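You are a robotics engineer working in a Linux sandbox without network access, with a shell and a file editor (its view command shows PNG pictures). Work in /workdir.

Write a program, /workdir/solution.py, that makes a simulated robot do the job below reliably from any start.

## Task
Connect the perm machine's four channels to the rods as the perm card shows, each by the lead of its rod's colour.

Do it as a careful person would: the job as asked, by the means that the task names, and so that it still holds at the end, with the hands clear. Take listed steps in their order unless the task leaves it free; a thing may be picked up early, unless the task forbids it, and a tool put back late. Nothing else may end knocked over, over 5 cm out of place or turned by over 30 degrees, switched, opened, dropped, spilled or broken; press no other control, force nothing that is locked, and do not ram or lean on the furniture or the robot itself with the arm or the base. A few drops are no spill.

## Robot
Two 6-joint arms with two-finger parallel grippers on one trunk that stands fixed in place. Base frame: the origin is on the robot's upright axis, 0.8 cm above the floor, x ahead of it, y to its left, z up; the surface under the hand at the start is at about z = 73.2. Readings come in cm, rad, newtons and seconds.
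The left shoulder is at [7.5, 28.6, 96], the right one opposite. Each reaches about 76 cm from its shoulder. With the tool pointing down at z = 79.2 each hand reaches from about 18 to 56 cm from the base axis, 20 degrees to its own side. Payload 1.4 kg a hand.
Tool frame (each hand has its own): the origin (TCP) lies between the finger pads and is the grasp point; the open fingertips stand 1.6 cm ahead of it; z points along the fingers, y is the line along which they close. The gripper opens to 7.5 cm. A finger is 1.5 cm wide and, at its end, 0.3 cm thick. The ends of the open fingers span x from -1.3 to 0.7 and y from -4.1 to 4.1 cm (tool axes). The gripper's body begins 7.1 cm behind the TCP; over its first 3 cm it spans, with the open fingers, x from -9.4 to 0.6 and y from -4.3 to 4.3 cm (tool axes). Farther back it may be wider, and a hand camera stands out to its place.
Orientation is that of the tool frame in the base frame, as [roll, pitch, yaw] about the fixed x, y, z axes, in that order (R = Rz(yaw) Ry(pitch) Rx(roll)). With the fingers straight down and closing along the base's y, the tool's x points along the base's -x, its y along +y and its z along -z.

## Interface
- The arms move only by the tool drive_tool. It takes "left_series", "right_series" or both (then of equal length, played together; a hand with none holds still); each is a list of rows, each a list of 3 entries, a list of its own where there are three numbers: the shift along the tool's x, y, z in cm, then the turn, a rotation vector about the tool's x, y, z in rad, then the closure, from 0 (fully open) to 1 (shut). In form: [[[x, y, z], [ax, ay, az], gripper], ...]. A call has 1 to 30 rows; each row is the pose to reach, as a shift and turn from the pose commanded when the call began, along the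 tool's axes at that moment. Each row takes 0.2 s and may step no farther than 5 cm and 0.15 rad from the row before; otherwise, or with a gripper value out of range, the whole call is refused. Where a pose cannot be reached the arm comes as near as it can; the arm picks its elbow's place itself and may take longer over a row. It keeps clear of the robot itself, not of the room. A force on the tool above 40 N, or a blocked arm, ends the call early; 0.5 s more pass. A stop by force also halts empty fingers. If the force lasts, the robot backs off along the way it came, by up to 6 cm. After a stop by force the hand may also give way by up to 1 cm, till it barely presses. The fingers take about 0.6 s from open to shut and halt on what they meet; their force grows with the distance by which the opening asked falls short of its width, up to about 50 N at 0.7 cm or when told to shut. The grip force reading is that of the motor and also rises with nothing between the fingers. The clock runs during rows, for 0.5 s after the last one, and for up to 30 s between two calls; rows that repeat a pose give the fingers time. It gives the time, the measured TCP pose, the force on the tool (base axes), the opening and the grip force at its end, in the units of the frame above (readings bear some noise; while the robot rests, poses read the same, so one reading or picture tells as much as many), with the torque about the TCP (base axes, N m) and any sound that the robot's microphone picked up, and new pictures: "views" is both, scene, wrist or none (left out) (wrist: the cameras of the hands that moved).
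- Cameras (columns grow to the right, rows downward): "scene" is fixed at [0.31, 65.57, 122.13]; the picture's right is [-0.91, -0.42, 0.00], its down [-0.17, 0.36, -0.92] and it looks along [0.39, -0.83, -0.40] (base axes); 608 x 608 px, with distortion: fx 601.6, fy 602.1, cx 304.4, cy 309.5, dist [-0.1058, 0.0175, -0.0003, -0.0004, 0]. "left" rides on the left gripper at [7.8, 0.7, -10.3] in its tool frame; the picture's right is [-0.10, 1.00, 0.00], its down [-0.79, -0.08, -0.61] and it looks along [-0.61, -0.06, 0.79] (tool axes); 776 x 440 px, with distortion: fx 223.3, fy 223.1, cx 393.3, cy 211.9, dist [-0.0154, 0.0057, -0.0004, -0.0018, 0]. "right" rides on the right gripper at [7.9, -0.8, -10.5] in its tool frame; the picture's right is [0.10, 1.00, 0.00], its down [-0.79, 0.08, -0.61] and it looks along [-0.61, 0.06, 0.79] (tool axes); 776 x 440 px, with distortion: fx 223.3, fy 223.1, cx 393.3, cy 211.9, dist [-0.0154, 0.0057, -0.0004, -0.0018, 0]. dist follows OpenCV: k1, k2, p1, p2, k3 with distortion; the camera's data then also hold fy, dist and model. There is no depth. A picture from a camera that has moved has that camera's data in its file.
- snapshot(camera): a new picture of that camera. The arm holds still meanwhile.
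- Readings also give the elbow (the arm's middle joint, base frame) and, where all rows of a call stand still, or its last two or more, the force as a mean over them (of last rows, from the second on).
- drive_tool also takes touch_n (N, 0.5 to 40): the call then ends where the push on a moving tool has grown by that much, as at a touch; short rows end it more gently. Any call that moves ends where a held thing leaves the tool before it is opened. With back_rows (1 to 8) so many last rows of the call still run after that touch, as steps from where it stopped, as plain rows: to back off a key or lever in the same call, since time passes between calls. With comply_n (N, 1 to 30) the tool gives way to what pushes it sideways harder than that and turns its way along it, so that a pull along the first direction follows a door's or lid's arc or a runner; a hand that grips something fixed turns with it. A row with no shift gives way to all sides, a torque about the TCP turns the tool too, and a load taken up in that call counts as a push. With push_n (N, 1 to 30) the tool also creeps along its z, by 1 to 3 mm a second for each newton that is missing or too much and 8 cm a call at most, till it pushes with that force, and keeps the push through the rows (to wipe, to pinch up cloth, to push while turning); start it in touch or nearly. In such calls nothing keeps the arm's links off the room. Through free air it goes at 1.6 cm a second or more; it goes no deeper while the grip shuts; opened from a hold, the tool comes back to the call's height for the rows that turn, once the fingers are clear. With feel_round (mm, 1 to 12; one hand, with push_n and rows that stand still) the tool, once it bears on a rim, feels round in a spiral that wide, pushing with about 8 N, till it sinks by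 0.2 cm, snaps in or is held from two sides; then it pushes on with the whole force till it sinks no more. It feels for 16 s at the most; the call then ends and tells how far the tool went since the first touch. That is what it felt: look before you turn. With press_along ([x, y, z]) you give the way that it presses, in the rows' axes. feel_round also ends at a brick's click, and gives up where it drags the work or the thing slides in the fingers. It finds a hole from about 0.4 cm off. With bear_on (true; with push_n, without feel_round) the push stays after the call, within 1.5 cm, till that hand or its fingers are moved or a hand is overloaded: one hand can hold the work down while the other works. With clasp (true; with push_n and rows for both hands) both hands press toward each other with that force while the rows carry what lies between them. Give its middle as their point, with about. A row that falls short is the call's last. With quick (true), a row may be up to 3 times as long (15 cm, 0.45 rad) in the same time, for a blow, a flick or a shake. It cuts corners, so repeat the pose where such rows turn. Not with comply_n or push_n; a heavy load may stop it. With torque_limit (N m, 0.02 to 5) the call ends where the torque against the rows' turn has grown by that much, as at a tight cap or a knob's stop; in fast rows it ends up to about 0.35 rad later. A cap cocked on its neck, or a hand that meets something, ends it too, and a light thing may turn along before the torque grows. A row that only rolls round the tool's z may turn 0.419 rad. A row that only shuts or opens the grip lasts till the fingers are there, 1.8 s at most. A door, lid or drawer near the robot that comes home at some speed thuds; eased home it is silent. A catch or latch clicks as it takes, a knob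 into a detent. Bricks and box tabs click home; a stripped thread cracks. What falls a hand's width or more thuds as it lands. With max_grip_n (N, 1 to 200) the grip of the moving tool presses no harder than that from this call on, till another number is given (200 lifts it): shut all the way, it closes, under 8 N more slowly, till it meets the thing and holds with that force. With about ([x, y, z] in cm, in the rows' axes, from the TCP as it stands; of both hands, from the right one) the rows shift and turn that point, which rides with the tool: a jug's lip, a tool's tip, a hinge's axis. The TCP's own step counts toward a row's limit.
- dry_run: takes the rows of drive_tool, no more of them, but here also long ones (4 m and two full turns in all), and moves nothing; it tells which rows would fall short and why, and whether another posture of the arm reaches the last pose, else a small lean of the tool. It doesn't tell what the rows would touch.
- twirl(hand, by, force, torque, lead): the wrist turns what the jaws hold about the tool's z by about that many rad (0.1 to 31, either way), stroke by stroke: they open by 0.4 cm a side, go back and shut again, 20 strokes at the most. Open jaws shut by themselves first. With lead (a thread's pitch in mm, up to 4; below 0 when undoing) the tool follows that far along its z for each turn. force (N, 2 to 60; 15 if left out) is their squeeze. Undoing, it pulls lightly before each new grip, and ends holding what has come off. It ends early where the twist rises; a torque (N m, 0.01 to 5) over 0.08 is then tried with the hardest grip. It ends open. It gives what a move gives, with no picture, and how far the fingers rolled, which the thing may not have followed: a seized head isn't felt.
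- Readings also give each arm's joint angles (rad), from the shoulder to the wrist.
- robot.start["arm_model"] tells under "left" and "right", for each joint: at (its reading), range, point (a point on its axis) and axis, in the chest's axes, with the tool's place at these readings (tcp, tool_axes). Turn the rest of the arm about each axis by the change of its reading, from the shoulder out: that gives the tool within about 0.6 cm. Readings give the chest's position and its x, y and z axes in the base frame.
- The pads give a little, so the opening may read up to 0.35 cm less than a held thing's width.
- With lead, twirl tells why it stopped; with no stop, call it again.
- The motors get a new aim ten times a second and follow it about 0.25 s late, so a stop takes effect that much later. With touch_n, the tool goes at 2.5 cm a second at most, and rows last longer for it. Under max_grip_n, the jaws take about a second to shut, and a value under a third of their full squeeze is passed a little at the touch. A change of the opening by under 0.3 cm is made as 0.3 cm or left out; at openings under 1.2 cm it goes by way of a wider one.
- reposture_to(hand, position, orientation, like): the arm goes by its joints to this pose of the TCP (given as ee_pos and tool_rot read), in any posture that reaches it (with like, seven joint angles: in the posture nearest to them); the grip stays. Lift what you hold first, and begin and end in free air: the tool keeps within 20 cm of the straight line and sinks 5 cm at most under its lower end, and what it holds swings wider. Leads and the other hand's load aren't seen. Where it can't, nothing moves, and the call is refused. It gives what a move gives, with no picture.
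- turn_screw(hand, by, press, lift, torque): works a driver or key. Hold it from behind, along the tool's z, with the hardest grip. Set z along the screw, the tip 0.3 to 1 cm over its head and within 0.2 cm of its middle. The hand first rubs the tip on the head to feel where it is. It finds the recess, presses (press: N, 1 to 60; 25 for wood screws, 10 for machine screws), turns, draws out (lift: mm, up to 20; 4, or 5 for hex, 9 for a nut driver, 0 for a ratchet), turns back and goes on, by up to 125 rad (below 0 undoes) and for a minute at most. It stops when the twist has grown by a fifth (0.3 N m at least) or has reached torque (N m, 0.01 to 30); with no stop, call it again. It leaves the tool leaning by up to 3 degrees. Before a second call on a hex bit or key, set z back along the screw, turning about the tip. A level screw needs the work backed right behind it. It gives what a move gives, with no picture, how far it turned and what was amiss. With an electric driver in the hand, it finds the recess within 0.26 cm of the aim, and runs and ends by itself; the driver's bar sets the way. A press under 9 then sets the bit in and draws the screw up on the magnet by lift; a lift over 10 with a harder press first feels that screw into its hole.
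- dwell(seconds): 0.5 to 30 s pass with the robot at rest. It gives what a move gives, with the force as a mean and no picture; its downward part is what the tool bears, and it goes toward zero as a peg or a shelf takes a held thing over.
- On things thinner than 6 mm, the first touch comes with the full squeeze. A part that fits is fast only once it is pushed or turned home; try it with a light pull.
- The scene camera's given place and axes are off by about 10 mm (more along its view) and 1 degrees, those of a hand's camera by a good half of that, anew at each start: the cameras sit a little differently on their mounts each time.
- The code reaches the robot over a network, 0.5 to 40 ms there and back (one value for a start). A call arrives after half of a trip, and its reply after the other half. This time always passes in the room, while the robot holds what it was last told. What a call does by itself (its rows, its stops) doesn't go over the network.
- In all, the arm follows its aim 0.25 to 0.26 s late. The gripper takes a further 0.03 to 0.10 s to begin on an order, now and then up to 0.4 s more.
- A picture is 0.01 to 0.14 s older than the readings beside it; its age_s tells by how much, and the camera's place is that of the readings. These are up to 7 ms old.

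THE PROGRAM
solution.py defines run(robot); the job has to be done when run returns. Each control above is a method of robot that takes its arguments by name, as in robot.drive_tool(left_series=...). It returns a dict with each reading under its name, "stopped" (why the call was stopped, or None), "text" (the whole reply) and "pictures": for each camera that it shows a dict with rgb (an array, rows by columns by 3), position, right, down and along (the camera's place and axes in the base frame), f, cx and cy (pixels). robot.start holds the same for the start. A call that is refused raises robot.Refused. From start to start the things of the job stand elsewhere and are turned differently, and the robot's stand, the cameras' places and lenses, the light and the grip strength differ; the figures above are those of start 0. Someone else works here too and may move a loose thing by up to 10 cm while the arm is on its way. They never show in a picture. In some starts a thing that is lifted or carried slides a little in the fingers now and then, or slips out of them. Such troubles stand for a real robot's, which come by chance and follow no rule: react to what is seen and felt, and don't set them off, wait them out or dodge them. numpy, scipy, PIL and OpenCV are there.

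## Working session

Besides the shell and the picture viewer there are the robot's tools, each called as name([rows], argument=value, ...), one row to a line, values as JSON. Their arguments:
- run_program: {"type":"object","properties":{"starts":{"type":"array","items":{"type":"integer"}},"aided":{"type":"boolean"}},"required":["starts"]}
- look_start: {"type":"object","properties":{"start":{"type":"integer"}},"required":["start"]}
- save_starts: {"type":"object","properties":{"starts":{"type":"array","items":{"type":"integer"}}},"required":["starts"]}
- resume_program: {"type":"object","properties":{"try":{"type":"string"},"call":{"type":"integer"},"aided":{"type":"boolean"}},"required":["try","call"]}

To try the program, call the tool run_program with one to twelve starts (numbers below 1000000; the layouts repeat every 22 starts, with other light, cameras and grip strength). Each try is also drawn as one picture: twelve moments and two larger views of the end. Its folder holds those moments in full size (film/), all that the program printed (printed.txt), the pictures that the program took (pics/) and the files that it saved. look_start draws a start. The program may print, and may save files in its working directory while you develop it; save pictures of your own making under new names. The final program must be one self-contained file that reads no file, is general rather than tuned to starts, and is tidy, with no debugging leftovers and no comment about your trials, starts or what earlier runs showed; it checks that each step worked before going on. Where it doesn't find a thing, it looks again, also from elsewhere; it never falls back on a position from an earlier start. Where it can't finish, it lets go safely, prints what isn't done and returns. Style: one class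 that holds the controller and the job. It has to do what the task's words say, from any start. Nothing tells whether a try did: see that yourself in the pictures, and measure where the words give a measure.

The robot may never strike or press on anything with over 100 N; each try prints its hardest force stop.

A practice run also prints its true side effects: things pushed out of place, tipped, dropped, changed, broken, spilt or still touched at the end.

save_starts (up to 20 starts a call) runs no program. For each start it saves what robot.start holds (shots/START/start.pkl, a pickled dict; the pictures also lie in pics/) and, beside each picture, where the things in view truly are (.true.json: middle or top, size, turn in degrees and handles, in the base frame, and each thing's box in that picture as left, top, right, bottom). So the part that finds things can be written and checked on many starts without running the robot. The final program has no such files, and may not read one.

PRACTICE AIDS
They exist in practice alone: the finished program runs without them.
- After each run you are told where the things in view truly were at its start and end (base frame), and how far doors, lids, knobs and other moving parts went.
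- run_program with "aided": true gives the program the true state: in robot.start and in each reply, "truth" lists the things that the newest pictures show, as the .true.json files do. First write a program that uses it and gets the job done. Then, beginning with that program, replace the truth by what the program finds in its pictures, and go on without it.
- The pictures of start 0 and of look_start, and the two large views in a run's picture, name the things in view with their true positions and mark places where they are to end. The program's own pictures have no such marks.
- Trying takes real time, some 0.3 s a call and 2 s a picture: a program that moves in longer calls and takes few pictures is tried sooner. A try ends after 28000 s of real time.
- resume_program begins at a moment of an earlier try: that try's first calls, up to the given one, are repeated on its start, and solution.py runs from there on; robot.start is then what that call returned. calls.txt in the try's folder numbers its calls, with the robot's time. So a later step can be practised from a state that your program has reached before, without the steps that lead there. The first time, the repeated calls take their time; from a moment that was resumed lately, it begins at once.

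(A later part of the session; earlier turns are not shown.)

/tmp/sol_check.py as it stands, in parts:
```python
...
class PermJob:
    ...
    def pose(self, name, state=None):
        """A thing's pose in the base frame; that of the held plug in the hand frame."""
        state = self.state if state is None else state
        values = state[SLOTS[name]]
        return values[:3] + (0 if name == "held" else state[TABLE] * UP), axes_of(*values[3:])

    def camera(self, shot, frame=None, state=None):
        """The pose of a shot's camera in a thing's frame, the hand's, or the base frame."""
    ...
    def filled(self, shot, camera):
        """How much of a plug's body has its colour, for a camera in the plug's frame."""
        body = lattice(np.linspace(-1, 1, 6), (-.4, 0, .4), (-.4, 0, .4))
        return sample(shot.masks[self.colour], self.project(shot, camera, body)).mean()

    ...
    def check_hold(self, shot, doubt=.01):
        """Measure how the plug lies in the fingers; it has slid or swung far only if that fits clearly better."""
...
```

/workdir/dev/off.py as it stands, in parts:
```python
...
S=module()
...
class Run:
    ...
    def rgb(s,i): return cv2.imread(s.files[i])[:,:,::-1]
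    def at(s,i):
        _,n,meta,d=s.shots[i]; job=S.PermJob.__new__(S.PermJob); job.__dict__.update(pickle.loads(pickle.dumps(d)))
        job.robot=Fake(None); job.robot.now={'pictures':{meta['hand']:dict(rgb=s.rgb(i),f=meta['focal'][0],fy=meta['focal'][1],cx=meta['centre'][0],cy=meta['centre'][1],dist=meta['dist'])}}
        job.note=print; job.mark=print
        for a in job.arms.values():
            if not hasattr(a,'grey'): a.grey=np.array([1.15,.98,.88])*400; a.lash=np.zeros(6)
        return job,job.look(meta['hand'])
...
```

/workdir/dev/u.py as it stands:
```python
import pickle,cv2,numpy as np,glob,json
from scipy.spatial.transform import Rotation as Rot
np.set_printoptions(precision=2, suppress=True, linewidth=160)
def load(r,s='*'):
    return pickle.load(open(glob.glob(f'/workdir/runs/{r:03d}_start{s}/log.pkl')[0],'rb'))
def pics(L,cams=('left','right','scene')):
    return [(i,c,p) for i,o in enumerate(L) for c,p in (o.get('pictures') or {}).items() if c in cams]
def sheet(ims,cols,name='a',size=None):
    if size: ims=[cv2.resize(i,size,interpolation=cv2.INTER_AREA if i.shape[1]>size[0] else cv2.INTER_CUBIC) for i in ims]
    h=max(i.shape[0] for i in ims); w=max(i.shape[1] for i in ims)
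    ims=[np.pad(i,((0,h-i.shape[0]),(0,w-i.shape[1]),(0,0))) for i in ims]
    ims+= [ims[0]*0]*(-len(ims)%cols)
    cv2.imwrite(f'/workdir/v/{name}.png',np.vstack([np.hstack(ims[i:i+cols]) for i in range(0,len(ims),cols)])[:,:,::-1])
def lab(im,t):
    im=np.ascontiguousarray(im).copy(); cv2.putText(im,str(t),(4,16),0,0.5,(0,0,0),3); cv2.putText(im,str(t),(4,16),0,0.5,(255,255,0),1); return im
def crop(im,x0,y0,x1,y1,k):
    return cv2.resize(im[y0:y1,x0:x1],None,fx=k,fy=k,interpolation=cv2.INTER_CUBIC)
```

View /workdir/v/a.png

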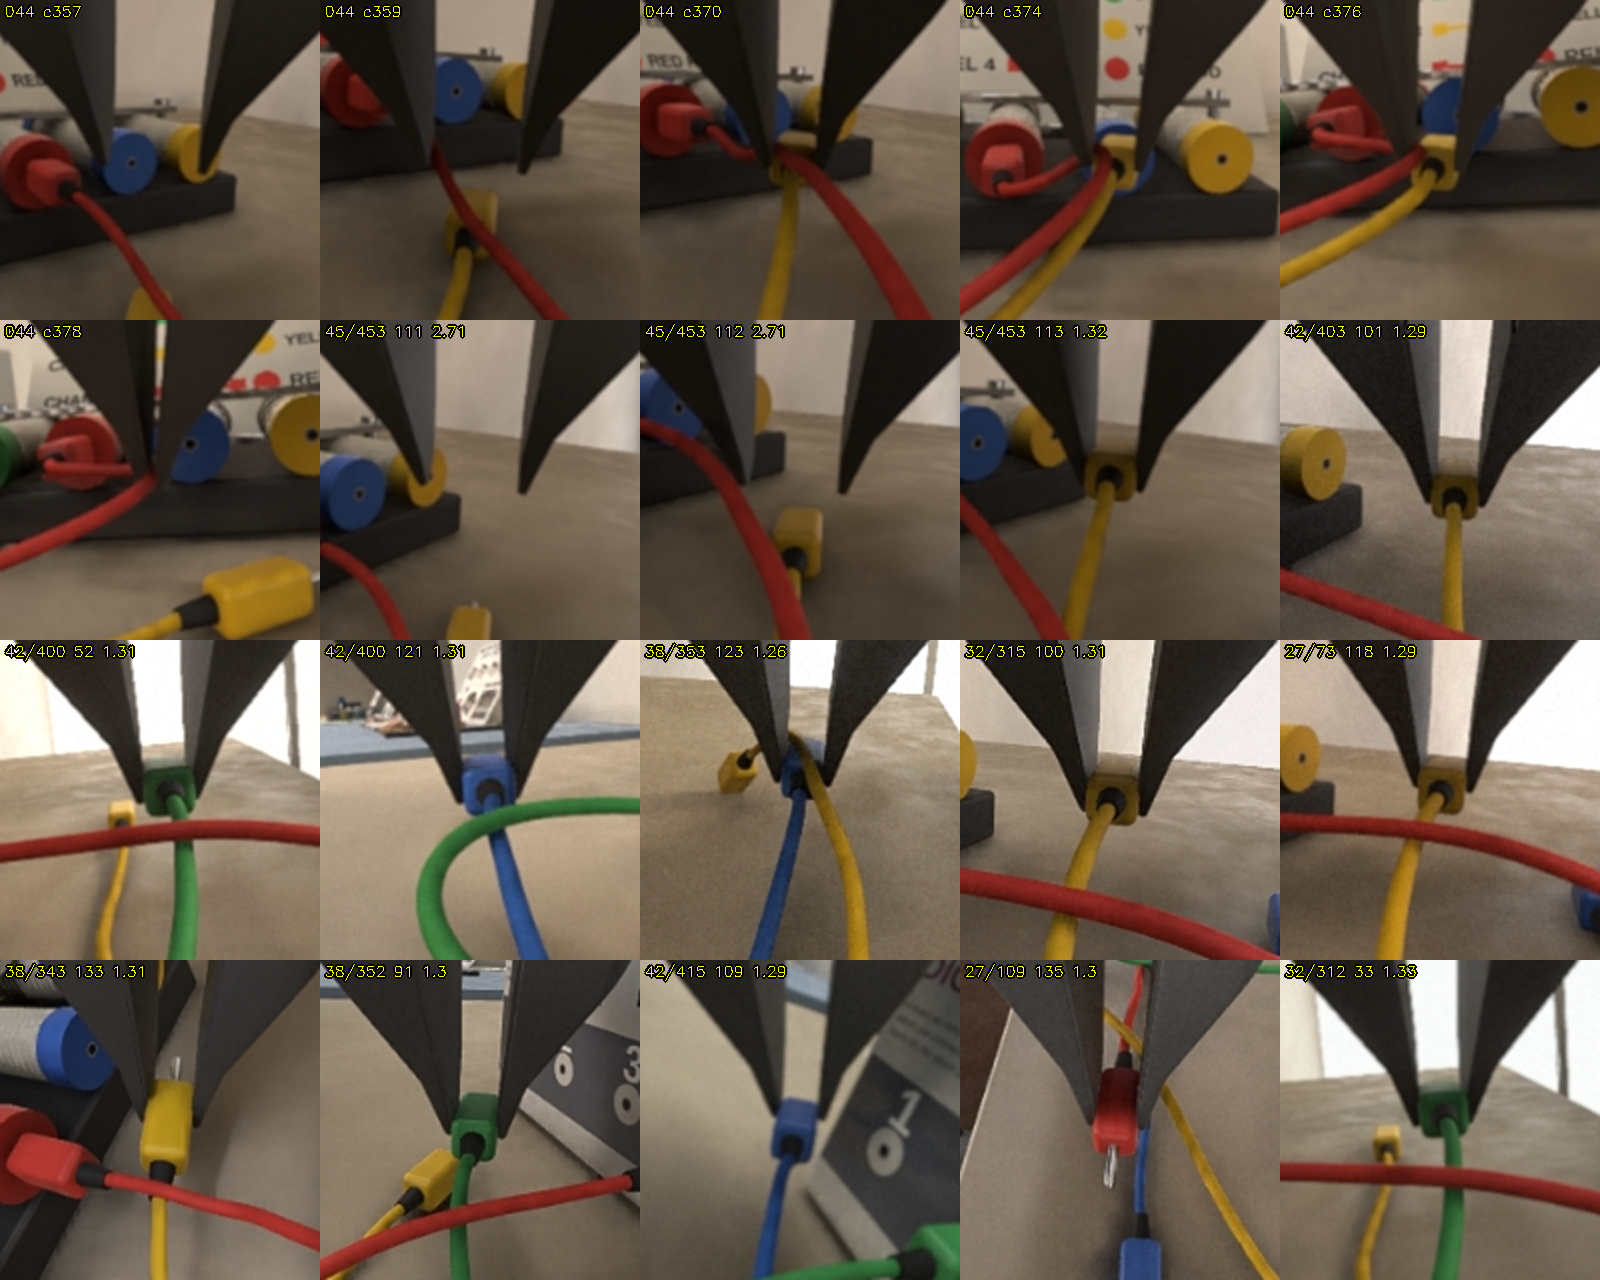

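```bash
cd /workdir/dev; cat > snag.py <<'E'
from off import *
from multiprocessing import Pool
def one(d):
    r,st=d.split('/')[-2].split('_start'); R=Run(int(r),st); out=[]
    by={}
    for i,e in enumerate(R.shots): by.setdefault(len(e[3]['attempts']),[]).append(i)
    for k,idx in by.items():
        if not k: continue
        step=R.shots[idx[0]][3]['attempts'][-1][0]
        held=[i for i in idx if R.shots[i][3]['holding']]
        if getattr(step,'tow',None) or not held or step.plug.pose[0][2]>R.shots[idx[0]][3]['state'][S.TABLE]+3.5: continue
        job,shot=R.at(held[0])
        try: job.check_hold(shot,.15)
        except S.Trouble: continue
        cam=job.camera(shot,'held'); own=job.colour; v={}
        for c in S.COLOURS:
            job.colour=c; v[c]=float(job.filled(shot,cam))
        o=v.pop(own)
        out.append((max(v.values()),o,int(r),st,held[0],step.way,shot.opening))
    return out
ds=[d for d in sorted(glob.glob('/workdir/runs/*/log.pkl')) if int(d.split('/')[-2][:3]) in (26,27,32,38,40,41,42,45)]
with Pool(2) as p: res=sorted(sum(p.map(one,ds),[]),reverse=True)
print(len(res))
ims=[]
for x in res[:20]:
    print(f'{x[0]:.2f} own {x[1]:.2f}',*x[2:])
    ims.append(lab(crop(np.ascontiguousarray(Run(x[2],x[3]).rgb(x[4])[::-1,::-1]),300,170,460,330,2),f'{x[2]}/{x[3]} {x[4]} {x[0]:.2f}'))
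sheet(ims[:15],5,'a')
E
time python snag.py
```

```text
held 61 0.8196721311475411 0.8196721311475411 [ 0.    0.01 -1.29  0.    0.07 -0.  ] 1.3
held 42 0.9166666666666669 0.9166666666666669 [ 0.11  0.02 -1.59 -0.    0.73 -0.  ] 1.32
held 42 0.9833333333333333 0.9833333333333333 [ 0.05  0.03 -1.76 -0.01  0.75  0.  ] 1.32
held 42 0.9 0.9 [-0.04  0.03 -1.72 -0.    0.77  0.  ] 1.32
held 42 0.9333333333333332 0.9333333333333332 [-0.48 -0.   -1.31 -0.01  0.76 -0.  ] 1.32
held 42 0.9333333333333335 0.9333333333333335 [-0.12  0.03 -1.59 -0.01  0.75 -0.  ] 1.3
held 62 0.8870967741935484 0.8870967741935484 [ 0.07  0.01 -1.14 -0.   -0.01  0.  ] 1.32
held 43 0.9508196721311476 0.9508196721311476 [-0.02  0.01 -1.55  0.    0.81 -0.  ] 1.32
held 44 0.838709677419355 0.838709677419355 [ 0.08  0.01 -1.61  0.    0.86 -0.  ] 1.3
held 44 0.8225806451612904 0.8225806451612904 [-0.19  0.01 -1.66 -0.    0.88 -0.  ] 1.3
held 41 1.0 1.0 [ 0.3   0.02 -1.69 -0.    0.75  0.  ] 1.32
held 62 0.9193548387096775 0.9193548387096775 [-0.1   0.02 -1.28 -0.01 -0.01  0.  ] 1.32
held 42 1.0 1.0 [-0.15  0.03 -1.89  0.    0.81  0.  ] 1.3
held 54 0.8518518518518519 0.8518518518518519 [-0.08 -0.02 -1.86  3.14 -0.59 -0.  ] 1.29
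held 66 0.8787878787878788 0.8787878787878788 [ 0.02 -0.   -1.55  0.    0.05 -0.  ] 1.32
held 66 0.7878787878787878 0.7878787878787878 [ 0.37 -0.01 -1.28 -0.01 -0.02  0.  ] 1.32
held 42 0.9666666666666666 0.9666666666666666 [-0.09  0.01 -1.95 -0.    0.75  0.  ] 1.29
held 42 0.8333333333333335 0.8333333333333335 [ 0.2  -0.   -1.78  0.    0.68 -0.  ] 1.29
held 42 1.0 1.0 [ 0.17 -0.   -1.73  0.    0.75  0.  ] 1.29
held 45 0.9682539682539684 0.9682539682539684 [-0.16  0.02 -1.5  -0.01  0.75 -0.  ] 1.32
held 43 0.934426229508197 0.934426229508197 [ 0.03  0.03 -1.63 -0.01  0.74 -0.  ] 1.32
held 42 0.8166666666666668 0.8166666666666668 [ 0.03 -0.01 -1.7   0.    0.76 -0.  ] 1.32
held 43 0.9344262295081968 0.9344262295081968 [-0.01  0.01 -1.6   0.    0.76 -0.  ] 1.32
held 36 0.7777777777777778 0.7777777777777778 [-0.06  0.02 -1.67 -0.01  0.76  0.  ] 1.32
held 66 0.9242424242424243 0.9242424242424243 [ 0.05 -0.01 -1.39 -0.   -0.    0.  ] 1.31
held 66 0.8787878787878788 0.8787878787878788 [ 0.04  0.01 -1.19  0.   -0.01  0.  ] 1.31
held 42 0.95 0.95 [ 0.02  0.02 -1.53 -0.    0.74  0.  ] 1.31
held 42 1.0 1.0 [ 0.12  0.02 -1.74  0.    0.82  0.  ] 1.31
held 42 0.9833333333333333 0.9833333333333333 [ 0.07  0.02 -1.53  0.    0.72 -0.  ] 1.31
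held 42 0.9166666666666667 0.9166666666666667 [ 0.18  0.   -1.59 -0.    0.71 -0.  ] 1.31
held 64 0.9218749999999999 0.9218749999999999 [ 0.3   0.04 -1.64 -0.    0.34  0.  ] 1.31
held 42 1.0 1.0 [ 0.22  0.04 -1.6  -0.01  0.75  0.  ] 1.31
held 42 0.8666666666666666 0.8666666666666666 [-0.03  0.03 -1.61  0.    0.76  0.  ] 1.31
held 42 1.0 1.0 [ 0.17  0.03 -1.59 -0.01  0.75 -0.  ] 1.31
held 42 0.8833333333333335 0.8833333333333335 [ 0.09  0.04 -1.68 -0.    0.77  0.  ] 1.31
REFIT 62 0.7419354838709679 0.6507936507936508 [ 0.11  0.03 -1.63  3.14  0.02  0.  ] 1.33
held 35 0.9245283018867927 0.9245283018867927 [-0.11  0.04 -1.89 -0.01  0.74  0.  ] 1.3
held 36 0.8888888888888888 0.8888888888888888 [ 0.04  0.05 -1.64 -0.    0.72 -0.  ] 1.3
held 35 0.8490566037735849 0.8490566037735849 [ 0.2   0.04 -1.71  0.    0.75 -0.  ] 1.32
held 64 0.75 0.75 [-0.07  0.01 -1.12 -0.    0.01  0.  ] 1.3
held 36 0.8518518518518519 0.8518518518518519 [-0.03  0.01 -1.58  0.    0.78 -0.  ] 1.31
held 63 0.7142857142857144 0.7142857142857144 [-0.06  0.01 -1.3  -0.    0.01  0.  ] 1.3
held 35 0.9433962264150945 0.9433962264150945 [ 0.26  0.04 -1.71 -0.    0.74 -0.  ] 1.31
held 35 0.8867924528301888 0.8867924528301888 [ 0.22  0.04 -1.57  0.    0.88 -0.  ] 1.31
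held 37 0.8909090909090911 0.8909090909090911 [ 0.05 -0.   -1.62  0.01  0.79 -0.  ] 1.3
held 63 0.8571428571428571 0.8571428571428571 [-0.    0.03 -1.2   0.   -0.    0.  ] 1.3
held 36 0.9814814814814814 0.9814814814814814 [ 0.23  0.02 -1.61  0.    0.75  0.  ] 1.31
held 34 0.9807692307692307 0.9807692307692307 [ 0.19  0.01 -1.46  0.    0.56 -0.  ] 1.32
held 35 0.8490566037735849 0.8490566037735849 [ 0.09  0.03 -1.53  0.    0.75  0.  ] 1.31
held 60 0.5666666666666667 0.5666666666666667 [ 0.04  0.04 -1.7   3.15  0.03 -0.  ] 1.29
held 35 0.8679245283018869 0.8679245283018869 [ 0.1   0.02 -1.44  0.    0.75 -0.  ] 1.3
held 61 0.9508196721311477 0.9508196721311477 [ 0.07  0.03 -1.18  3.14  0.   -0.  ] 1.31
held 33 0.9803921568627451 0.9803921568627451 [ 0.16  0.01 -1.6  -0.    0.76  0.  ] 1.31
held 32 0.9199999999999998 0.9199999999999998 [-0.   -0.06 -1.55 -0.    0.74  0.  ] 1.31
held 34 0.7307692307692307 0.7307692307692307 [-0.24  0.02 -1.89  0.01  0.78 -0.  ] 1.3
held 33 0.9019607843137254 0.9019607843137254 [-0.03  0.02 -1.85 -0.    0.75 -0.  ] 1.3
held 33 0.9607843137254901 0.9607843137254901 [-0.07  0.03 -1.75 -0.    0.75 -0.  ] 1.31
held 57 0.7719298245614036 0.7719298245614036 [-0.07 -0.04 -1.21  3.15  0.03  0.  ] 1.3
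held 31 0.836734693877551 0.836734693877551 [ 0.09 -0.04 -1.6  -0.    0.75  0.  ] 1.31
held 63 0.7777777777777779 0.7777777777777779 [ 0.17  0.03 -1.46  0.01 -0.02  0.  ] 1.31
held 66 0.8787878787878788 0.8787878787878788 [ 0.09 -0.   -1.49  3.14  0.01 -0.  ] 1.31
held 43 0.9508196721311476 0.9508196721311476 [ 0.1  -0.01 -1.67 -0.    0.74  0.  ] 1.31
held 45 0.7301587301587303 0.7301587301587303 [-0.01 -0.01 -1.41 -0.01  0.72 -0.  ] 1.31
held 43 0.8196721311475413 0.8196721311475413 [ 0.05 -0.   -1.7  -0.    0.74 -0.  ] 1.31
held 43 0.8852459016393445 0.8852459016393445 [-0.01  0.01 -1.54 -0.01  0.73  0.  ] 1.31
held 43 0.737704918032787 0.737704918032787 [ 0.01 -0.03 -1.6  -0.01  0.74  0.  ] 1.31
held 67 0.9850746268656716 0.9850746268656716 [ 0.04  0.   -1.15  3.15 -0.03 -0.  ] 1.29
held 44 0.9032258064516129 0.9032258064516129 [ 0.1   0.01 -1.62 -0.    0.75 -0.  ] 1.31
held 64 0.8281250000000001 0.8281250000000001 [ 0.04  0.02 -1.25  0.    0.01 -0.  ] 1.31
held 36 0.9074074074074072 0.9074074074074072 [ 0.13  0.04 -1.65  0.    0.75 -0.  ] 1.31
held 66 0.7575757575757576 0.7575757575757576 [-0.06  0.01 -1.41 -0.01  0.07  0.  ] 1.29
held 43 0.8688524590163937 0.8688524590163937 [ 0.13  0.02 -1.68  0.    0.78 -0.  ] 1.31
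held 67 0.6119402985074628 0.6119402985074628 [-0.06  0.03 -1.86  3.14  0.04 -0.  ] 1.31
held 45 0.9841269841269843 0.9841269841269843 [ 0.15  0.02 -1.74  0.    0.75 -0.  ] 1.31
held 45 0.9365079365079366 0.9365079365079366 [ 0.19  0.03 -1.7   0.    0.74 -0.  ] 1.31
held 41 0.7796610169491525 0.7796610169491525 [-0.04 -0.02 -1.39  0.    0.77 -0.  ] 1.31
held 39 0.8070175438596491 0.8070175438596491 [-0.14 -0.04 -1.8  -0.    0.75 -0.  ] 1.31
held 43 0.9016393442622953 0.9016393442622953 [ 0.18  0.02 -1.66  0.01  0.75 -0.  ] 1.31
held 43 0.934426229508197 0.934426229508197 [ 0.12  0.01 -1.8  -0.    0.76  0.  ] 1.31
held 62 0.8870967741935484 0.8870967741935484 [ 0.04 -0.02 -1.07  3.14  0.01  0.  ] 1.31
held 39 0.8947368421052632 0.8947368421052632 [ 0.09 -0.   -1.68 -0.    0.78 -0.  ] 1.31
held 61 0.9180327868852459 0.9180327868852459 [-0.08 -0.01 -1.36  3.14 -0.02  0.  ] 1.31
held 41 0.8983050847457628 0.8983050847457628 [ 0.19  0.01 -1.64 -0.    0.76  0.  ] 1.31
held 64 0.640625 0.640625 [-0.03  0.03 -1.35  3.13 -0.   -0.  ] 1.3
held 42 0.9833333333333333 0.9833333333333333 [-0.24  0.02 -2.13 -0.01  0.76 -0.  ] 1.26
held 42 0.8666666666666666 0.8666666666666666 [ 0.06 -0.03 -1.64 -0.    0.7  -0.  ] 1.3
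held 42 0.8666666666666668 0.8666666666666668 [-0.2  -0.02 -1.87  0.    0.69  0.  ] 1.26
held 42 1.0 1.0 [ 0.12  0.01 -1.55 -0.    0.74 -0.  ] 1.32
held 41 1.0 1.0 [ 0.22  0.   -1.8   0.    0.76  0.  ] 1.32
held 64 0.921875 0.921875 [ 0.02  0.01 -1.21 -0.01  0.03  0.01] 1.3
held 42 1.0 1.0 [ 0.05  0.03 -1.84 -0.    0.76  0.  ] 1.32
held 42 0.8833333333333335 0.8833333333333335 [-0.06  0.03 -1.68 -0.    0.74  0.  ] 1.3
held 42 0.9000000000000002 0.9000000000000002 [ 0.03  0.02 -1.58 -0.01  0.76  0.  ] 1.32
held 56 0.7678571428571429 0.7678571428571429 [ 0.2  -0.02 -1.63  3.14 -0.59 -0.  ] 1.3
held 56 0.8392857142857144 0.8392857142857144 [ 0.09 -0.01 -1.6   3.14 -0.6   0.  ] 1.3
held 66 0.6515151515151516 0.6515151515151516 [ 0.02 -0.01 -1.25  3.14  0.03 -0.  ] 1.3
held 35 0.9245283018867927 0.9245283018867927 [ 0.25  0.02 -1.66  0.    0.61  0.  ]held 60 0.9166666666666667 0.9166666666666667 [ 0.    0.01 -1.36  3.14 -0.36  0.  ] 1.33
held 57 0.9298245614035089 0.9298245614035089 [ 0.03  0.   -1.66 -0.01 -0.03 -0.  ] 1.33
held 39 0.9473684210526317 0.9473684210526317 [-0.05 -0.03 -1.65 -0.    0.72 -0.  ] 1.33
held 35 1.0 1.0 [ 0.11  0.04 -1.62 -0.    0.74 -0.  ] 1.33
held 42 0.9166666666666667 0.9166666666666667 [-0.03 -0.01 -1.74 -0.    0.72 -0.  ] 1.29
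held 35 1.0 1.0 [ 0.18  0.04 -1.62 -0.    0.74  0.  ] 1.33
held 35 1.0 1.0 [ 0.17  0.02 -1.59 -0.    0.75  0.  ] 1.33
held 41 1.0 1.0 [ 0.05  0.03 -1.7  -0.    0.76  0.  ] 1.33
held 39 0.912280701754386 0.912280701754386 [ 0.22  0.   -1.72  0.    0.76 -0.  ] 1.33
held 58 0.896551724137931 0.896551724137931 [ 0.09 -0.01 -1.27  3.14  0.02 -0.  ] 1.29
held 39 0.8771929824561403 0.8771929824561403 [ 0.05  0.01 -1.54 -0.    0.76  0.  ] 1.33
held 57 0.6666666666666667 0.6666666666666667 [ 0.11 -0.01 -1.37 -0.    0.03  0.  ] 1.29
held 32 0.86 0.86 [-0.16  0.04 -1.75 -0.    0.75 -0.  ] 1.29
held 32 0.9199999999999998 0.9199999999999998 [-0.25  0.02 -1.83  0.    0.76 -0.  ] 1.29
held 57 0.912280701754386 0.912280701754386 [ 0.09  0.01 -1.2   0.    0.04  0.  ] 1.31
held 56 0.8392857142857144 0.8392857142857144 [ 0.06 -0.   -1.59  0.   -0.01  0.  ] 1.29
held 32 0.86 0.86 [ 0.04  0.01 -1.74  0.    0.76 -0.  ] 1.29
held 56 0.9285714285714285 0.9285714285714285 [ 0.05  0.02 -1.75  0.   -0.   -0.  ] 1.29
held 33 0.9019607843137254 0.9019607843137254 [-0.08  0.01 -1.94  0.    0.81 -0.  ] 1.29
held 32 0.96 0.96 [ 0.04  0.03 -1.65 -0.    0.74 -0.  ] 1.31
held 57 0.824561403508772 0.824561403508772 [-0.09  0.01 -1.13  0.    0.07 -0.  ] 1.31
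held 31 0.8571428571428571 0.8571428571428571 [-0.2  -0.   -1.42  0.    0.76 -0.  ] 1.31
held 32 0.8999999999999999 0.8999999999999999 [ 0.14 -0.   -1.71  0.    0.74  0.  ] 1.29
held 66 0.8484848484848484 0.8484848484848484 [ 0.17  0.02 -1.9   3.13 -0.01 -0.01] 1.29
held 45 0.9206349206349207 0.9206349206349207 [-0.06  0.04 -1.93 -0.01  0.73  0.  ] 1.29
held 34 0.8846153846153846 0.8846153846153846 [-0.12 -0.04 -1.8   0.    0.72  0.  ] 1.29
held 42 0.8500000000000001 0.8500000000000001 [ 0.18  0.   -1.59 -0.    0.73  0.  ] 1.29
held 34 0.9423076923076922 0.9423076923076922 [ 0.14 -0.05 -1.61  0.    0.75 -0.  ] 1.29
held 39 0.9298245614035089 0.9298245614035089 [ 0.16 -0.   -1.66  0.    0.73  0.  ] 1.29
held 45 0.9206349206349208 0.9206349206349208 [ 0.31  0.03 -1.76 -0.    0.74 -0.  ] 1.29
held 70 0.8857142857142857 0.8857142857142857 [-0.16  0.01 -1.13 -0.    0.02 -0.  ] 1.29
held 44 0.8709677419354839 0.8709677419354839 [-0.07  0.01 -1.58 -0.    0.76 -0.  ] 1.29
held 68 0.9117647058823529 0.9117647058823529 [-0.    0.02 -1.35 -0.   -0.01  0.  ] 1.29
held 45 1.0 1.0 [ 0.26  0.02 -1.69  0.    0.75  0.  ] 1.29
held 54 0.6851851851851852 0.6851851851851852 [-0.12 -0.02 -1.47  3.14 -0.6   0.  ] 1.3
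held 54 0.7777777777777779 0.7777777777777779 [ 0.11 -0.02 -1.57  3.13 -0.58  0.  ] 1.3
held 68 0.8382352941176472 0.8382352941176472 [ 0.01 -0.02 -1.25 -0.01  0.02  0.  ] 1.3
held 42 1.0 1.0 [ 0.32  0.01 -1.72  0.    0.59 -0.  ] 1.33
held 44 0.9032258064516128 0.9032258064516128 [-0.09  0.01 -1.54 -0.    0.75 -0.  ] 1.3
held 45 0.9206349206349208 0.9206349206349208 [ 0.07  0.02 -1.59 -0.    0.75  0.  ] 1.3
held 45 0.8412698412698415 0.8412698412698415 [ 0.19 -0.   -1.54 -0.    0.74 -0.  ] 1.33
held 45 0.9682539682539684 0.9682539682539684 [ 0.06  0.02 -1.59 -0.    0.75 -0.  ] 1.3
held 45 0.9841269841269843 0.9841269841269843 [-0.02  0.02 -1.61 -0.    0.76 -0.  ] 1.3
held 45 0.8730158730158731 0.8730158730158731 [ 0.24  0.01 -1.57 -0.    0.73  0.  ] 1.3
held 43 1.0 1.0 [ 0.11  0.02 -1.71  0.    0.76 -0.  ] 1.3
held 45 0.8412698412698414 0.8412698412698414 [-0.18 -0.03 -1.92 -0.    0.75 -0.  ] 1.3
held 45 1.0 1.0 [-0.01  0.01 -1.76  0.    0.76  0.  ] 1.3
REFIT 51 0.784313725490196 0.5660377358490565 [ 0.04  0.01 -1.5   3.14 -0.7   0.  ] 1.32
held 59 0.8305084745762713 0.8305084745762713 [ 0.06  0.01 -1.34  0.   -0.01  0.  ] 1.32
held 33 1.0 1.0 [-0.11  0.   -1.73 -0.01  0.75  0.  ] 1.32
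held 57 0.9298245614035087 0.9298245614035087 [ 0.05  0.04 -1.54  0.    0.42  0.  ] 1.32
held 33 0.9803921568627451 0.9803921568627451 [-0.04  0.04 -1.64 -0.    0.87  0.  ] 1.32
held 32 0.8999999999999999 0.8999999999999999 [ 0.03  0.03 -1.86  0.    0.73  0.  ] 1.3
held 31 1.0 1.0 [-0.01 -0.01 -1.98  0.    0.79 -0.  ] 1.27
held 59 0.8135593220338984 0.8135593220338984 [ 0.04 -0.   -1.54  3.14  0.02 -0.  ] 1.3
held 31 0.9183673469387755 0.9183673469387755 [ 0.43  0.01 -1.73  0.    0.65  0.  ] 1.3
held 31 0.9387755102040817 0.9387755102040817 [ 0.25  0.01 -1.59 -0.    0.75  0.  ] 1.32
held 59 0.8135593220338984 0.8135593220338984 [-0.04  0.01 -1.33  0.01 -0.01  0.  ] 1.32
held 32 0.8599999999999999 0.8599999999999999 [-0.08 -0.01 -1.84  0.    0.76 -0.  ] 1.3
held 31 1.0 1.0 [ 0.05 -0.01 -1.78 -0.    0.75  0.  ] 1.3
held 62 0.838709677419355 0.838709677419355 [-0.92 -0.02 -1.55  0.    0.45 -0.  ] 1.26
held 38 1.0 1.0 [ 0.04 -0.02 -1.52  0.    0.6  -0.  ] 1.32
held 38 0.9464285714285715 0.9464285714285715 [ 0.09  0.01 -1.55 -0.    0.75 -0.  ] 1.3
held 38 0.9285714285714287 0.9285714285714287 [-0.2  -0.01 -1.77  0.    0.77  0.  ] 1.3
held 59 0.6949152542372882 0.6949152542372882 [-0.06  0.03 -1.58  0.01  0.06 -0.  ] 1.32
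held 38 0.8035714285714287 0.8035714285714287 [ 0.12  0.02 -1.6  -0.    0.77  0.  ] 1.32
held 39 1.0 1.0 [-0.3   0.   -1.41 -0.01  0.79 -0.  ] 1.3
held 38 1.0 1.0 [ 0.21 -0.02 -1.48  0.01  0.74  0.  ] 1.32
held 38 0.9821428571428573 0.9821428571428573 [ 0.22  0.01 -1.6  -0.01  0.75 -0.  ] 1.32
held 57 0.824561403508772 0.824561403508772 [-0.05  0.02 -1.4   0.    0.12 -0.  ] 1.32
held 31 0.8775510204081634 0.8775510204081634 [-0.25  0.02 -1.95  0.    0.76  0.  ] 1.3
held 31 1.0 1.0 [ 0.04  0.01 -1.6   0.    0.75  0.  ] 1.32
held 58 0.8275862068965518 0.8275862068965518 [ 0.03  0.02 -1.35  0.    0.06  0.  ] 1.32
held 31 0.8979591836734695 0.8979591836734695 [ 0.1   0.04 -1.64  0.    0.75 -0.  ] 1.32
held 31 0.9591836734693878 0.9591836734693878 [ 0.05  0.03 -1.63  0.    0.75 -0.  ] 1.32
held 31 0.8979591836734695 0.8979591836734695 [-0.12  0.03 -1.53  0.    0.76 -0.  ] 1.32
held 32 0.9199999999999998 0.9199999999999998 [-0.1   0.01 -1.27  0.    0.73 -0.  ] 1.32
held 32 0.98 0.98 [ 0.11  0.03 -1.68 -0.    0.74 -0.  ] 1.32
held 58 0.896551724137931 0.896551724137931 [ 0.09  0.03 -1.13 -0.   -0.04  0.  ] 1.32
held 31 0.7959183673469388 0.7959183673469388 [ 0.02  0.01 -1.59  0.    0.78 -0.  ] 1.32
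held 31 0.8775510204081634 0.8775510204081634 [ 0.04 -0.   -1.74  0.    0.75 -0.  ] 1.3
held 58 0.9310344827586206 0.9310344827586206 [-0.01  0.02 -1.27 -0.    0.   -0.  ] 1.3
held 31 0.8979591836734694 0.8979591836734694 [ 0.07  0.01 -1.65  0.    0.75 -0.  ] 1.3
< truncated lines 180-634 >
...3773585 [-0.25  0.04 -1.84 -0.01  0.75 -0.  ] 1.3
held 35 0.9245283018867926 0.9245283018867926 [ 0.13  0.06 -1.54 -0.01  0.75 -0.  ] 1.3
held 35 0.849056603773585 0.849056603773585 [ 0.18  0.05 -1.75 -0.01  0.75  0.  ] 1.3
held 34 0.9423076923076922 0.9423076923076922 [ 0.   -0.06 -1.38 -0.    0.72  0.  ] 1.3
held 35 0.9245283018867927 0.9245283018867927 [ 0.2   0.03 -1.6   0.    0.74 -0.  ] 1.3
held 35 0.8679245283018869 0.8679245283018869 [ 0.14  0.02 -1.55  0.    0.75 -0.  ] 1.3
held 64 0.890625 0.890625 [ 0.02  0.06 -1.69 -0.    0.04 -0.  ] 1.3
held 35 0.9056603773584907 0.9056603773584907 [ 0.17  0.04 -1.73  0.    0.72 -0.  ] 1.3
held 65 0.8153846153846153 0.8153846153846153 [ 0.09  0.02 -1.33  0.    0.04  0.  ] 1.3
held 35 0.9245283018867927 0.9245283018867927 [ 0.22  0.03 -1.73 -0.    0.74  0.  ] 1.3
REFIT 60 0.5499999999999999 0.39999999999999997 [ 0.27  0.01 -1.22 -0.01  0.15 -0.  ] 1.29
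held 42 0.9833333333333333 0.9833333333333333 [ 0.07 -0.01 -1.45 -0.    0.77  0.  ] 1.29
held 41 1.0 1.0 [ 0.16 -0.02 -1.67  0.    0.74 -0.  ] 1.29
held 42 1.0 1.0 [ 0.1   0.01 -1.77 -0.    0.76 -0.  ] 1.29
held 42 0.8666666666666668 0.8666666666666668 [ 0.18  0.01 -1.6  -0.    0.78  0.  ] 1.29
held 42 0.8833333333333335 0.8833333333333335 [-0.18  0.02 -1.54 -0.    0.77  0.  ] 1.29
held 46 0.7608695652173912 0.7608695652173912 [ 0.1  -0.02 -1.47  3.14 -0.6   0.  ] 1.29
held 42 0.8500000000000001 0.8500000000000001 [ 0.25  0.01 -1.51 -0.01  0.87  0.  ] 1.29
held 41 1.0 1.0 [ 0.14 -0.02 -1.75  0.    0.75  0.  ] 1.29
held 42 0.8333333333333335 0.8333333333333335 [-0.03 -0.01 -1.61  0.    0.76 -0.  ] 1.29
held 31 1.0 1.0 [ 0.35 -0.01 -1.61  0.    0.62  0.  ] 1.33
held 57 0.7017543859649124 0.7017543859649124 [ 0.29 -0.   -1.1   3.14  0.03 -0.  ] 1.33
held 31 0.9795918367346939 0.9795918367346939 [ 0.1   0.03 -1.53  0.    0.58 -0.  ] 1.33
held 32 1.0 1.0 [ 0.18  0.01 -1.58  0.    0.75 -0.  ] 1.33
held 32 0.98 0.98 [ 0.04  0.03 -1.66 -0.    0.75 -0.  ] 1.29
held 32 0.98 0.98 [ 0.09 -0.   -1.91  0.    0.74 -0.  ] 1.29
held 32 0.96 0.96 [ 0.11  0.03 -1.63  0.    0.74 -0.  ] 1.29
held 32 0.92 0.92 [ 0.19 -0.01 -1.68  0.    0.75  0.  ] 1.29
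held 32 0.8999999999999999 0.8999999999999999 [ 0.04  0.   -1.66  0.    0.77 -0.  ] 1.29
held 32 0.98 0.98 [ 0.21  0.   -1.63  0.    0.75 -0.  ] 1.33
held 32 0.8999999999999998 0.8999999999999998 [-0.17  0.02 -1.75 -0.    0.77 -0.  ] 1.29
held 64 0.640625 0.640625 [ 0.04  0.03 -1.85  3.14  0.01 -0.01] 1.29
held 35 0.9433962264150945 0.9433962264150945 [-0.2   0.06 -1.93 -0.01  0.74 -0.  ] 1.3
held 35 0.8679245283018869 0.8679245283018869 [-0.41 -0.03 -1.43 -0.01  0.76 -0.  ] 1.31
held 33 0.8039215686274509 0.8039215686274509 [ 0.12 -0.01 -1.54 -0.    0.74  0.  ] 1.31
held 33 0.8823529411764706 0.8823529411764706 [ 0.09 -0.03 -1.54 -0.    0.74  0.  ] 1.31
held 34 0.9423076923076922 0.9423076923076922 [-0.05 -0.04 -1.41 -0.    0.74  0.  ] 1.31
held 35 0.9056603773584907 0.9056603773584907 [-0.21  0.04 -1.67 -0.    0.76 -0.  ] 1.3
held 66 0.8333333333333334 0.8333333333333334 [ 0.    0.01 -1.15  0.    0.    0.  ] 1.31
held 36 0.8333333333333333 0.8333333333333333 [ 0.15  0.02 -1.61 -0.    0.75  0.  ] 1.31
held 65 0.8 0.8 [ 0.14  0.03 -1.19  0.   -0.03  0.01] 1.31
held 36 0.9629629629629629 0.9629629629629629 [ 0.08  0.03 -1.68 -0.    0.76  0.  ] 1.3
held 35 0.8679245283018869 0.8679245283018869 [ 0.17  0.01 -1.58  0.    0.73  0.  ] 1.3
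held 36 0.9444444444444443 0.9444444444444443 [-0.26  0.04 -1.91 -0.01  0.77 -0.  ] 1.3
held 35 0.7547169811320756 0.7547169811320756 [-0.07  0.02 -1.88 -0.    0.74 -0.  ] 1.3
held 35 0.8679245283018869 0.8679245283018869 [ 0.16  0.04 -1.57 -0.    0.75 -0.  ] 1.3
held 36 0.8518518518518519 0.8518518518518519 [ 0.1   0.05 -1.54 -0.01  0.74 -0.  ] 1.3
held 35 0.7169811320754718 0.7169811320754718 [ 0.01  0.01 -1.53  0.    0.74 -0.  ] 1.3
held 35 0.9245283018867927 0.9245283018867927 [-0.02  0.01 -1.63 -0.    0.76  0.  ] 1.3
held 36 0.8888888888888887 0.8888888888888887 [-0.05  0.05 -1.58 -0.    0.78 -0.  ] 1.3
REFIT 66 0.7727272727272727 0.6268656716417912 [ 0.18  0.05 -1.47  3.14 -0.01 -0.  ] 1.3
held 38 0.9642857142857144 0.9642857142857144 [ 0.04  0.02 -1.48  0.    0.75 -0.  ] 1.3
held 35 [ 0.06 -0.02 -1.31  3.14  0.02  0.  ] 1.3
held 33 0.9607843137254901 0.9607843137254901 [-0.14 -0.03 -1.52  0.    0.76  0.  ] 1.32
held 32 0.94 0.94 [-0.12 -0.05 -1.73  0.    0.74  0.  ] 1.3
held 33 0.784313725490196 0.784313725490196 [ 0.07 -0.01 -1.53 -0.    0.77  0.  ] 1.3
held 59 0.8813559322033898 0.8813559322033898 [ 0.03 -0.01 -1.13 -0.01 -0.05 -0.  ] 1.3
held 32 0.92 0.92 [ 0.2  -0.01 -1.59 -0.    0.74  0.  ] 1.32
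held 32 0.7999999999999999 0.7999999999999999 [ 0.16 -0.03 -1.67 -0.    0.77  0.  ] 1.3
held 33 0.9019607843137254 0.9019607843137254 [-0.1  -0.01 -1.5  -0.    0.76  0.  ] 1.3
held 33 0.7058823529411764 0.7058823529411764 [-0.46 -0.01 -1.9  -0.    0.78  0.  ] 1.27
REFIT 32 0.74 0.5294117647058822 [ 0.41 -0.01 -1.73 -0.    0.84  0.  ] 1.3
REFIT 41 0.9491525423728813 0.6833333333333333 [ 0.06  0.02 -1.61 -0.    0.76  0.  ] 1.3
held 33 0.8823529411764706 0.8823529411764706 [ 0.11 -0.04 -1.66  0.    0.73  0.  ] 1.32
held 41 0.8305084745762712 0.8305084745762712 [ 0.32  0.02 -1.75 -0.    0.8  -0.  ] 1.3
held 42 0.9333333333333332 0.9333333333333332 [ 0.24  0.04 -1.8  -0.    0.75  0.  ] 1.3
held 47 0.9361702127659575 0.9361702127659575 [ 0.25  0.01 -1.61  3.14 -0.63 -0.  ] 1.31
held 65 0.7846153846153846 0.7846153846153846 [ 0.2  -0.04 -1.56 -0.01  0.05 -0.  ] 1.31
held 39 0.8771929824561404 0.8771929824561404 [-0.14  0.01 -1.87 -0.01  0.76 -0.  ] 1.31
held 40 1.0 1.0 [ 0.15  0.02 -1.55 -0.    0.75 -0.  ] 1.31
held 38 0.9107142857142858 0.9107142857142858 [-0.6  -0.05 -1.38  0.    0.8   0.  ] 1.31
held 37 0.9818181818181818 0.9818181818181818 [ 0.15 -0.04 -1.47  0.    0.66  0.  ] 1.31
held 37 0.9272727272727274 0.9272727272727274 [ 0.13 -0.04 -1.45 -0.    0.68  0.  ] 1.31
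held 37 0.981818181818182 0.981818181818182 [ 0.38  0.01 -1.57 -0.    0.68 -0.  ] 1.31
held 37 1.0 1.0 [ 0.04  0.   -1.65  0.    0.64  0.  ] 1.31
held 40 0.9482758620689656 0.9482758620689656 [-0.    0.01 -1.69  0.    0.85 -0.  ] 1.31
held 39 1.0 1.0 [-0.14  0.01 -1.41 -0.    0.62  0.  ] 1.31
held 57 0.9824561403508771 0.9824561403508771 [-0.    0.   -1.54  0.    0.41 -0.  ] 1.31
held 37 0.9090909090909092 0.9090909090909092 [ 0.17 -0.05 -1.63  0.    0.83  0.  ] 1.31
held 66 0.9090909090909092 0.9090909090909092 [ 0.21 -0.04 -1.43 -0.    0.39 -0.  ] 1.31
held 39 0.912280701754386 0.912280701754386 [-0.03  0.02 -1.61 -0.01  0.73  0.  ] 1.31
held 39 0.9824561403508771 0.9824561403508771 [ 0.07 -0.   -1.66  0.    0.74 -0.  ] 1.31
REFIT 40 0.9310344827586206 0.7966101694915254 [-0.2   0.01 -1.51 -0.    0.74 -0.  ] 1.31
held 53 0.9811320754716983 0.9811320754716983 [ 0.11  0.01 -1.79  3.14 -0.36  0.  ] 1.28
held 39 0.8421052631578947 0.8421052631578947 [-0.06 -0.06 -1.45  0.01  0.83 -0.  ] 1.31
REFIT 65 0.7076923076923077 0.5223880597014925 [ 0.12 -0.03 -1.61  0.    0.04 -0.  ] 1.31
held 37 0.7636363636363638 0.7636363636363638 [ 0.14 -0.03 -1.66 -0.    0.77  0.  ] 1.31
held 60 0.8333333333333334 0.8333333333333334 [ 0.15 -0.   -1.03  0.   -0.02 -0.  ] 1.31
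held 38 0.875 0.875 [ 0.15  0.   -1.62 -0.    0.74 -0.  ] 1.31
held 60 0.8833333333333333 0.8833333333333333 [ 0.08  0.   -1.1   0.    0.01  0.  ] 1.31
held 38 1.0 1.0 [ 0.14  0.   -1.72  0.    0.76 -0.  ] 1.31
held 61 0.7213114754098361 0.7213114754098361 [ 0.16  0.03 -1.4   0.01  0.26 -0.  ] 1.29
held 59 0.7966101694915255 0.7966101694915255 [ 0.2   0.03 -1.33  0.01  0.37  0.  ] 1.29
held 34 0.8846153846153845 0.8846153846153845 [ 0.07  0.02 -1.61  0.    0.74 -0.  ] 1.29
held 34 0.8846153846153846 0.8846153846153846 [ 0.09  0.03 -1.6  -0.    0.74  0.  ] 1.29
held 33 0.9411764705882352 0.9411764705882352 [ 0.13  0.05 -1.68 -0.01  0.76 -0.  ] 1.29
held 33 1.0 1.0 [-0.01  0.05 -1.84 -0.01  0.59 -0.  ] 1.29
held 33 1.0 1.0 [-0.02  0.04 -1.67 -0.01  0.61 -0.  ] 1.29
held 34 0.8846153846153847 0.8846153846153847 [-0.11  0.05 -1.72 -0.    0.78 -0.  ] 1.29
held 34 0.9038461538461537 0.9038461538461537 [ 0.15  0.04 -1.54 -0.    0.75  0.  ] 1.29
held 36 0.9444444444444443 0.9444444444444443 [-0.12  0.06 -1.6  -0.    0.74 -0.  ] 1.29
held 53 0.6792452830188679 0.6792452830188679 [ 0.1  -0.01 -1.48  3.14 -0.61 -0.  ] 1.29
held 34 0.9807692307692307 0.9807692307692307 [ 0.05  0.04 -1.59 -0.    0.74 -0.  ] 1.29
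held 33 0.8039215686274509 0.8039215686274509 [ 0.06  0.02 -1.87 -0.01  0.75  0.  ] 1.29
held 33 0.8627450980392156 0.8627450980392156 [ 0.18  0.03 -1.6   0.01  0.73 -0.  ] 1.29
held 64 0.796875 0.796875 [-0.06  0.01 -1.2   3.13  0.05 -0.  ] 1.31
held 36 0.8888888888888887 0.8888888888888887 [-0.17  0.03 -1.8  -0.    0.74  0.  ] 1.3
held 35 0.9433962264150945 0.9433962264150945 [ 0.17  0.03 -1.66 -0.    0.74  0.  ] 1.3
held 35 0.9622641509433963 0.9622641509433963 [ 0.06  0.02 -1.74 -0.    0.74  0.  ] 1.3
held 64 0.8124999999999999 0.8124999999999999 [ 0.02 -0.01 -1.07  0.   -0.04 -0.  ] 1.31
held 38 0.8571428571428572 0.8571428571428572 [-0.26 -0.02 -1.63  0.    0.78 -0.  ] 1.3
held 63 0.7936507936507937 0.7936507936507937 [ 0.12 -0.01 -1.15  0.   -0.01  0.  ] 1.3
held 35 0.8867924528301888 0.8867924528301888 [ 0.08  0.01 -1.71 -0.    0.74  0.  ] 1.3
held 35 1.0 1.0 [ 0.22  0.01 -1.55 -0.    0.75  0.  ] 1.31
held 35 1.0 1.0 [-0.1  -0.   -1.7   0.    0.77  0.  ] 1.3
held 35 0.8490566037735849 0.8490566037735849 [ 0.11 -0.01 -1.58  0.    0.75  0.  ] 1.3
held 50 0.92 0.92 [ 0.15  0.02 -1.21  3.15 -0.43  0.  ] 1.32
held 57 0.8947368421052632 0.8947368421052632 [ 0.02  0.04 -1.63 -0.01  0.    0.  ] 1.46
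held 33 0.9215686274509803 0.9215686274509803 [ 0.24 -0.03 -1.38  0.    0.72 -0.  ] 1.32
held 31 0.9795918367346939 0.9795918367346939 [-0.52  0.04 -1.8  -0.    0.75 -0.  ] 1.29
held 32 0.78 0.78 [ 0.14 -0.01 -1.65 -0.    0.79 -0.  ] 1.29
held 32 0.96 0.96 [ 0.27 -0.03 -1.73  0.    0.75 -0.  ] 1.32
held 57 0.7894736842105263 0.7894736842105263 [ 0.14 -0.04 -1.69 -0.    0.31  0.  ] 1.32
held 32 0.88 0.88 [ 0.18  0.05 -1.68 -0.    0.75 -0.  ] 1.32
held 32 0.7999999999999999 0.7999999999999999 [-0.01  0.   -1.45  0.    0.75 -0.  ] 1.32
held 32 0.8999999999999999 0.8999999999999999 [ 0.15  0.01 -1.61  0.    0.77  0.  ] 1.32
held 32 0.7999999999999999 0.7999999999999999 [-1.05  0.02 -1.62 -0.    0.66  0.  ] 1.29
REFIT 38 0.8214285714285714 0.46428571428571425 [ 0.2  -0.   -1.62  0.    0.76  0.  ] 1.32
held 51 0.9019607843137255 0.9019607843137255 [-0.06 -0.03 -1.84  3.14 -0.61  0.  ] 1.29
held 62 0.903225806451613 0.903225806451613 [ 0.13 -0.01 -1.3   0.    0.02 -0.  ] 1.33
held 64 0.8281250000000001 0.8281250000000001 [-0.2  -0.01 -1.13 -0.01 -0.01 -0.  ] 1.33
held 41 1.0 1.0 [-0.01 -0.   -1.87  0.    0.74  0.  ] 1.29
held 41 0.9491525423728813 0.9491525423728813 [ 0.21  0.02 -1.59 -0.    0.73  0.  ] 1.33
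held 42 1.0 1.0 [ 0.17 -0.   -1.63  0.    0.75  0.  ] 1.29
held 61 0.9180327868852458 0.9180327868852458 [ 0.1  -0.02 -1.25 -0.01  0.04 -0.  ] 1.33
held 41 0.8813559322033898 0.8813559322033898 [ 0.12 -0.01 -1.58  0.    0.74 -0.  ] 1.29
held 42 0.8333333333333335 0.8333333333333335 [ 0.08 -0.01 -1.56  0.    0.76 -0.  ] 1.29
held 62 0.7903225806451614 0.7903225806451614 [ 0.12 -0.03 -1.24  3.14  0.    0.01] 1.33
held 42 0.9666666666666668 0.9666666666666668 [-0.01  0.02 -1.62 -0.    0.76 -0.  ] 1.33
held 42 1.0 1.0 [ 0.01  0.01 -1.73  0.01  0.76 -0.  ] 1.29
held 42 0.9833333333333333 0.9833333333333333 [-0.2   0.05 -1.52 -0.    0.76  0.  ] 1.33
held 45 0.8222222222222222 0.8222222222222222 [ 0.18 -0.02 -1.62  3.14 -0.6  -0.  ] 1.32
held 45 0.7999999999999999 0.7999999999999999 [ 0.18  0.01 -1.41  3.14 -0.61  0.  ] 1.32
held 65 0.6 0.6 [ 0.04  0.01 -1.24  3.14  0.01 -0.  ] 1.32
held 35 0.8490566037735849 0.8490566037735849 [-0.03  0.04 -1.65  0.    0.75 -0.  ] 1.32
held 35 0.9056603773584907 0.9056603773584907 [ 0.14  0.03 -1.65 -0.    0.75 -0.  ] 1.32
held 35 0.9245283018867927 0.9245283018867927 [ 0.19  0.02 -1.59  0.    0.63  0.  ] 1.32
held 35 0.8113207547169813 0.8113207547169813 [-0.01 -0.01 -1.73  0.    0.75 -0.  ] 1.32
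held 36 0.9074074074074073 0.9074074074074073 [ 0.25  0.03 -1.69  0.    0.74 -0.  ] 1.32
held 35 0.8490566037735849 0.8490566037735849 [-0.03  0.03 -1.54  0.    0.76 -0.  ] 1.32
held 35 0.9245283018867927 0.9245283018867927 [ 0.    0.   -1.33  0.01  0.75 -0.  ] 1.32
held 35 0.8490566037735849 0.8490566037735849 [ 0.18  0.02 -1.58  0.    0.75 -0.  ] 1.32
held 35 0.9622641509433963 0.9622641509433963 [ 0.15  0.05 -1.54 -0.    0.76 -0.  ] 1.32
 0.9245283018867927 0.9245283018867927 [ 0.3   0.03 -1.69  0.    0.72  0.  ] 1.3
REFIT 36 0.8703703703703701 0.6363636363636364 [ 0.08  0.   -1.53  0.01  0.78 -0.  ] 1.3
held 35 1.0 1.0 [ 0.17  0.01 -1.65  0.01  0.75 -0.  ] 1.32
held 35 0.8301886792452832 0.8301886792452832 [-0.09  0.01 -1.73  0.    0.75 -0.  ] 1.3
held 37 0.9272727272727275 0.9272727272727275 [-0.01  0.01 -1.59  0.    0.76 -0.  ] 1.3
held 36 0.8703703703703702 0.8703703703703702 [-0.07  0.03 -1.64  0.    0.75 -0.  ] 1.3
held 37 0.7636363636363637 0.7636363636363637 [-0.16  0.03 -1.61 -0.    0.76 -0.  ] 1.3
held 61 0.8524590163934426 0.8524590163934426 [-0.11 -0.   -1.22 -0.    0.02  0.  ] 1.29
held 39 0.8947368421052633 0.8947368421052633 [ 0.15  0.01 -1.65 -0.01  0.75  0.  ] 1.29
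held 38 0.9821428571428573 0.9821428571428573 [-0.    0.01 -1.81 -0.    0.74 -0.  ] 1.29
held 60 0.9666666666666666 0.9666666666666666 [ 0.32  0.01 -1.18  0.    0.27  0.  ] 1.29
held 39 0.8596491228070176 0.8596491228070176 [ 0.07 -0.   -1.43  0.    0.75 -0.  ] 1.29
held 38 0.8214285714285714 0.8214285714285714 [-0.03  0.01 -1.66 -0.    0.75  0.  ] 1.29
held 38 0.8571428571428572 0.8571428571428572 [-0.01  0.01 -1.63 -0.    0.74 -0.  ] 1.29
held 37 1.0 1.0 [ 0.21 -0.01 -1.64  0.    0.74  0.  ] 1.29
held 60 0.9166666666666667 0.9166666666666667 [ 0.07  0.   -1.1  -0.01 -0.01  0.  ] 1.29
held 38 0.9642857142857144 0.9642857142857144 [ 0.12  0.01 -1.57  0.    0.77  0.  ] 1.29
held 38 1.0 1.0 [ 0.13 -0.   -1.77  0.    0.76  0.  ] 1.29
804
0.62 own 0.32 38 351 59 (45, False, 0, 0) 1.29
0.36 own 0.28 38 353 123 (45, False, 0, 0) 1.26
0.34 own 0.33 40 11 136 (35, True, 0, 0) 1.77
0.33 own 0.32 40 11 219 (45, False, 0, 0) 1.3
0.28 own 0.45 41 4 140 (45, False, 0, 0) 1.27
0.20 own 0.45 26 69 75 (45, False, 0, 0) 1.3
0.05 own 0.63 41 7 136 (45, False, 0, 0) 1.29
0.02 own 0.70 27 101 120 (45, False, 0, 0) 1.3
0.00 own 1.00 42 416 94 (0, True, 0, 0) 1.33
0.00 own 1.00 42 415 21 (0, False, 0, 0) 1.46
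0.00 own 1.00 42 412 92 (0, False, 0, 0) 1.29
0.00 own 1.00 42 412 15 (0, False, 0, 0) 1.29
0.00 own 1.00 42 398 107 (0, False, 0, 0) 1.29
0.00 own 1.00 41 4 24 (0, True, -20, 0) 1.3
0.00 own 1.00 41 2 153 (0, False, 0, 0) 1.3
0.00 own 1.00 41 1 57 (0, False, 0, 0) 1.31
0.00 own 1.00 40 14 187 (0, False, 0, 0) 1.3
0.00 own 1.00 40 12 16 (0, False, 0, 0) 1.3
0.00 own 1.00 38 373 119 (0, False, 0, 0) 1.3
0.00 own 1.00 38 357 116 (0, True, 0, 0) 1.3
real	0m24.636s
user	0m40.576s
sys	0m2.540s
```

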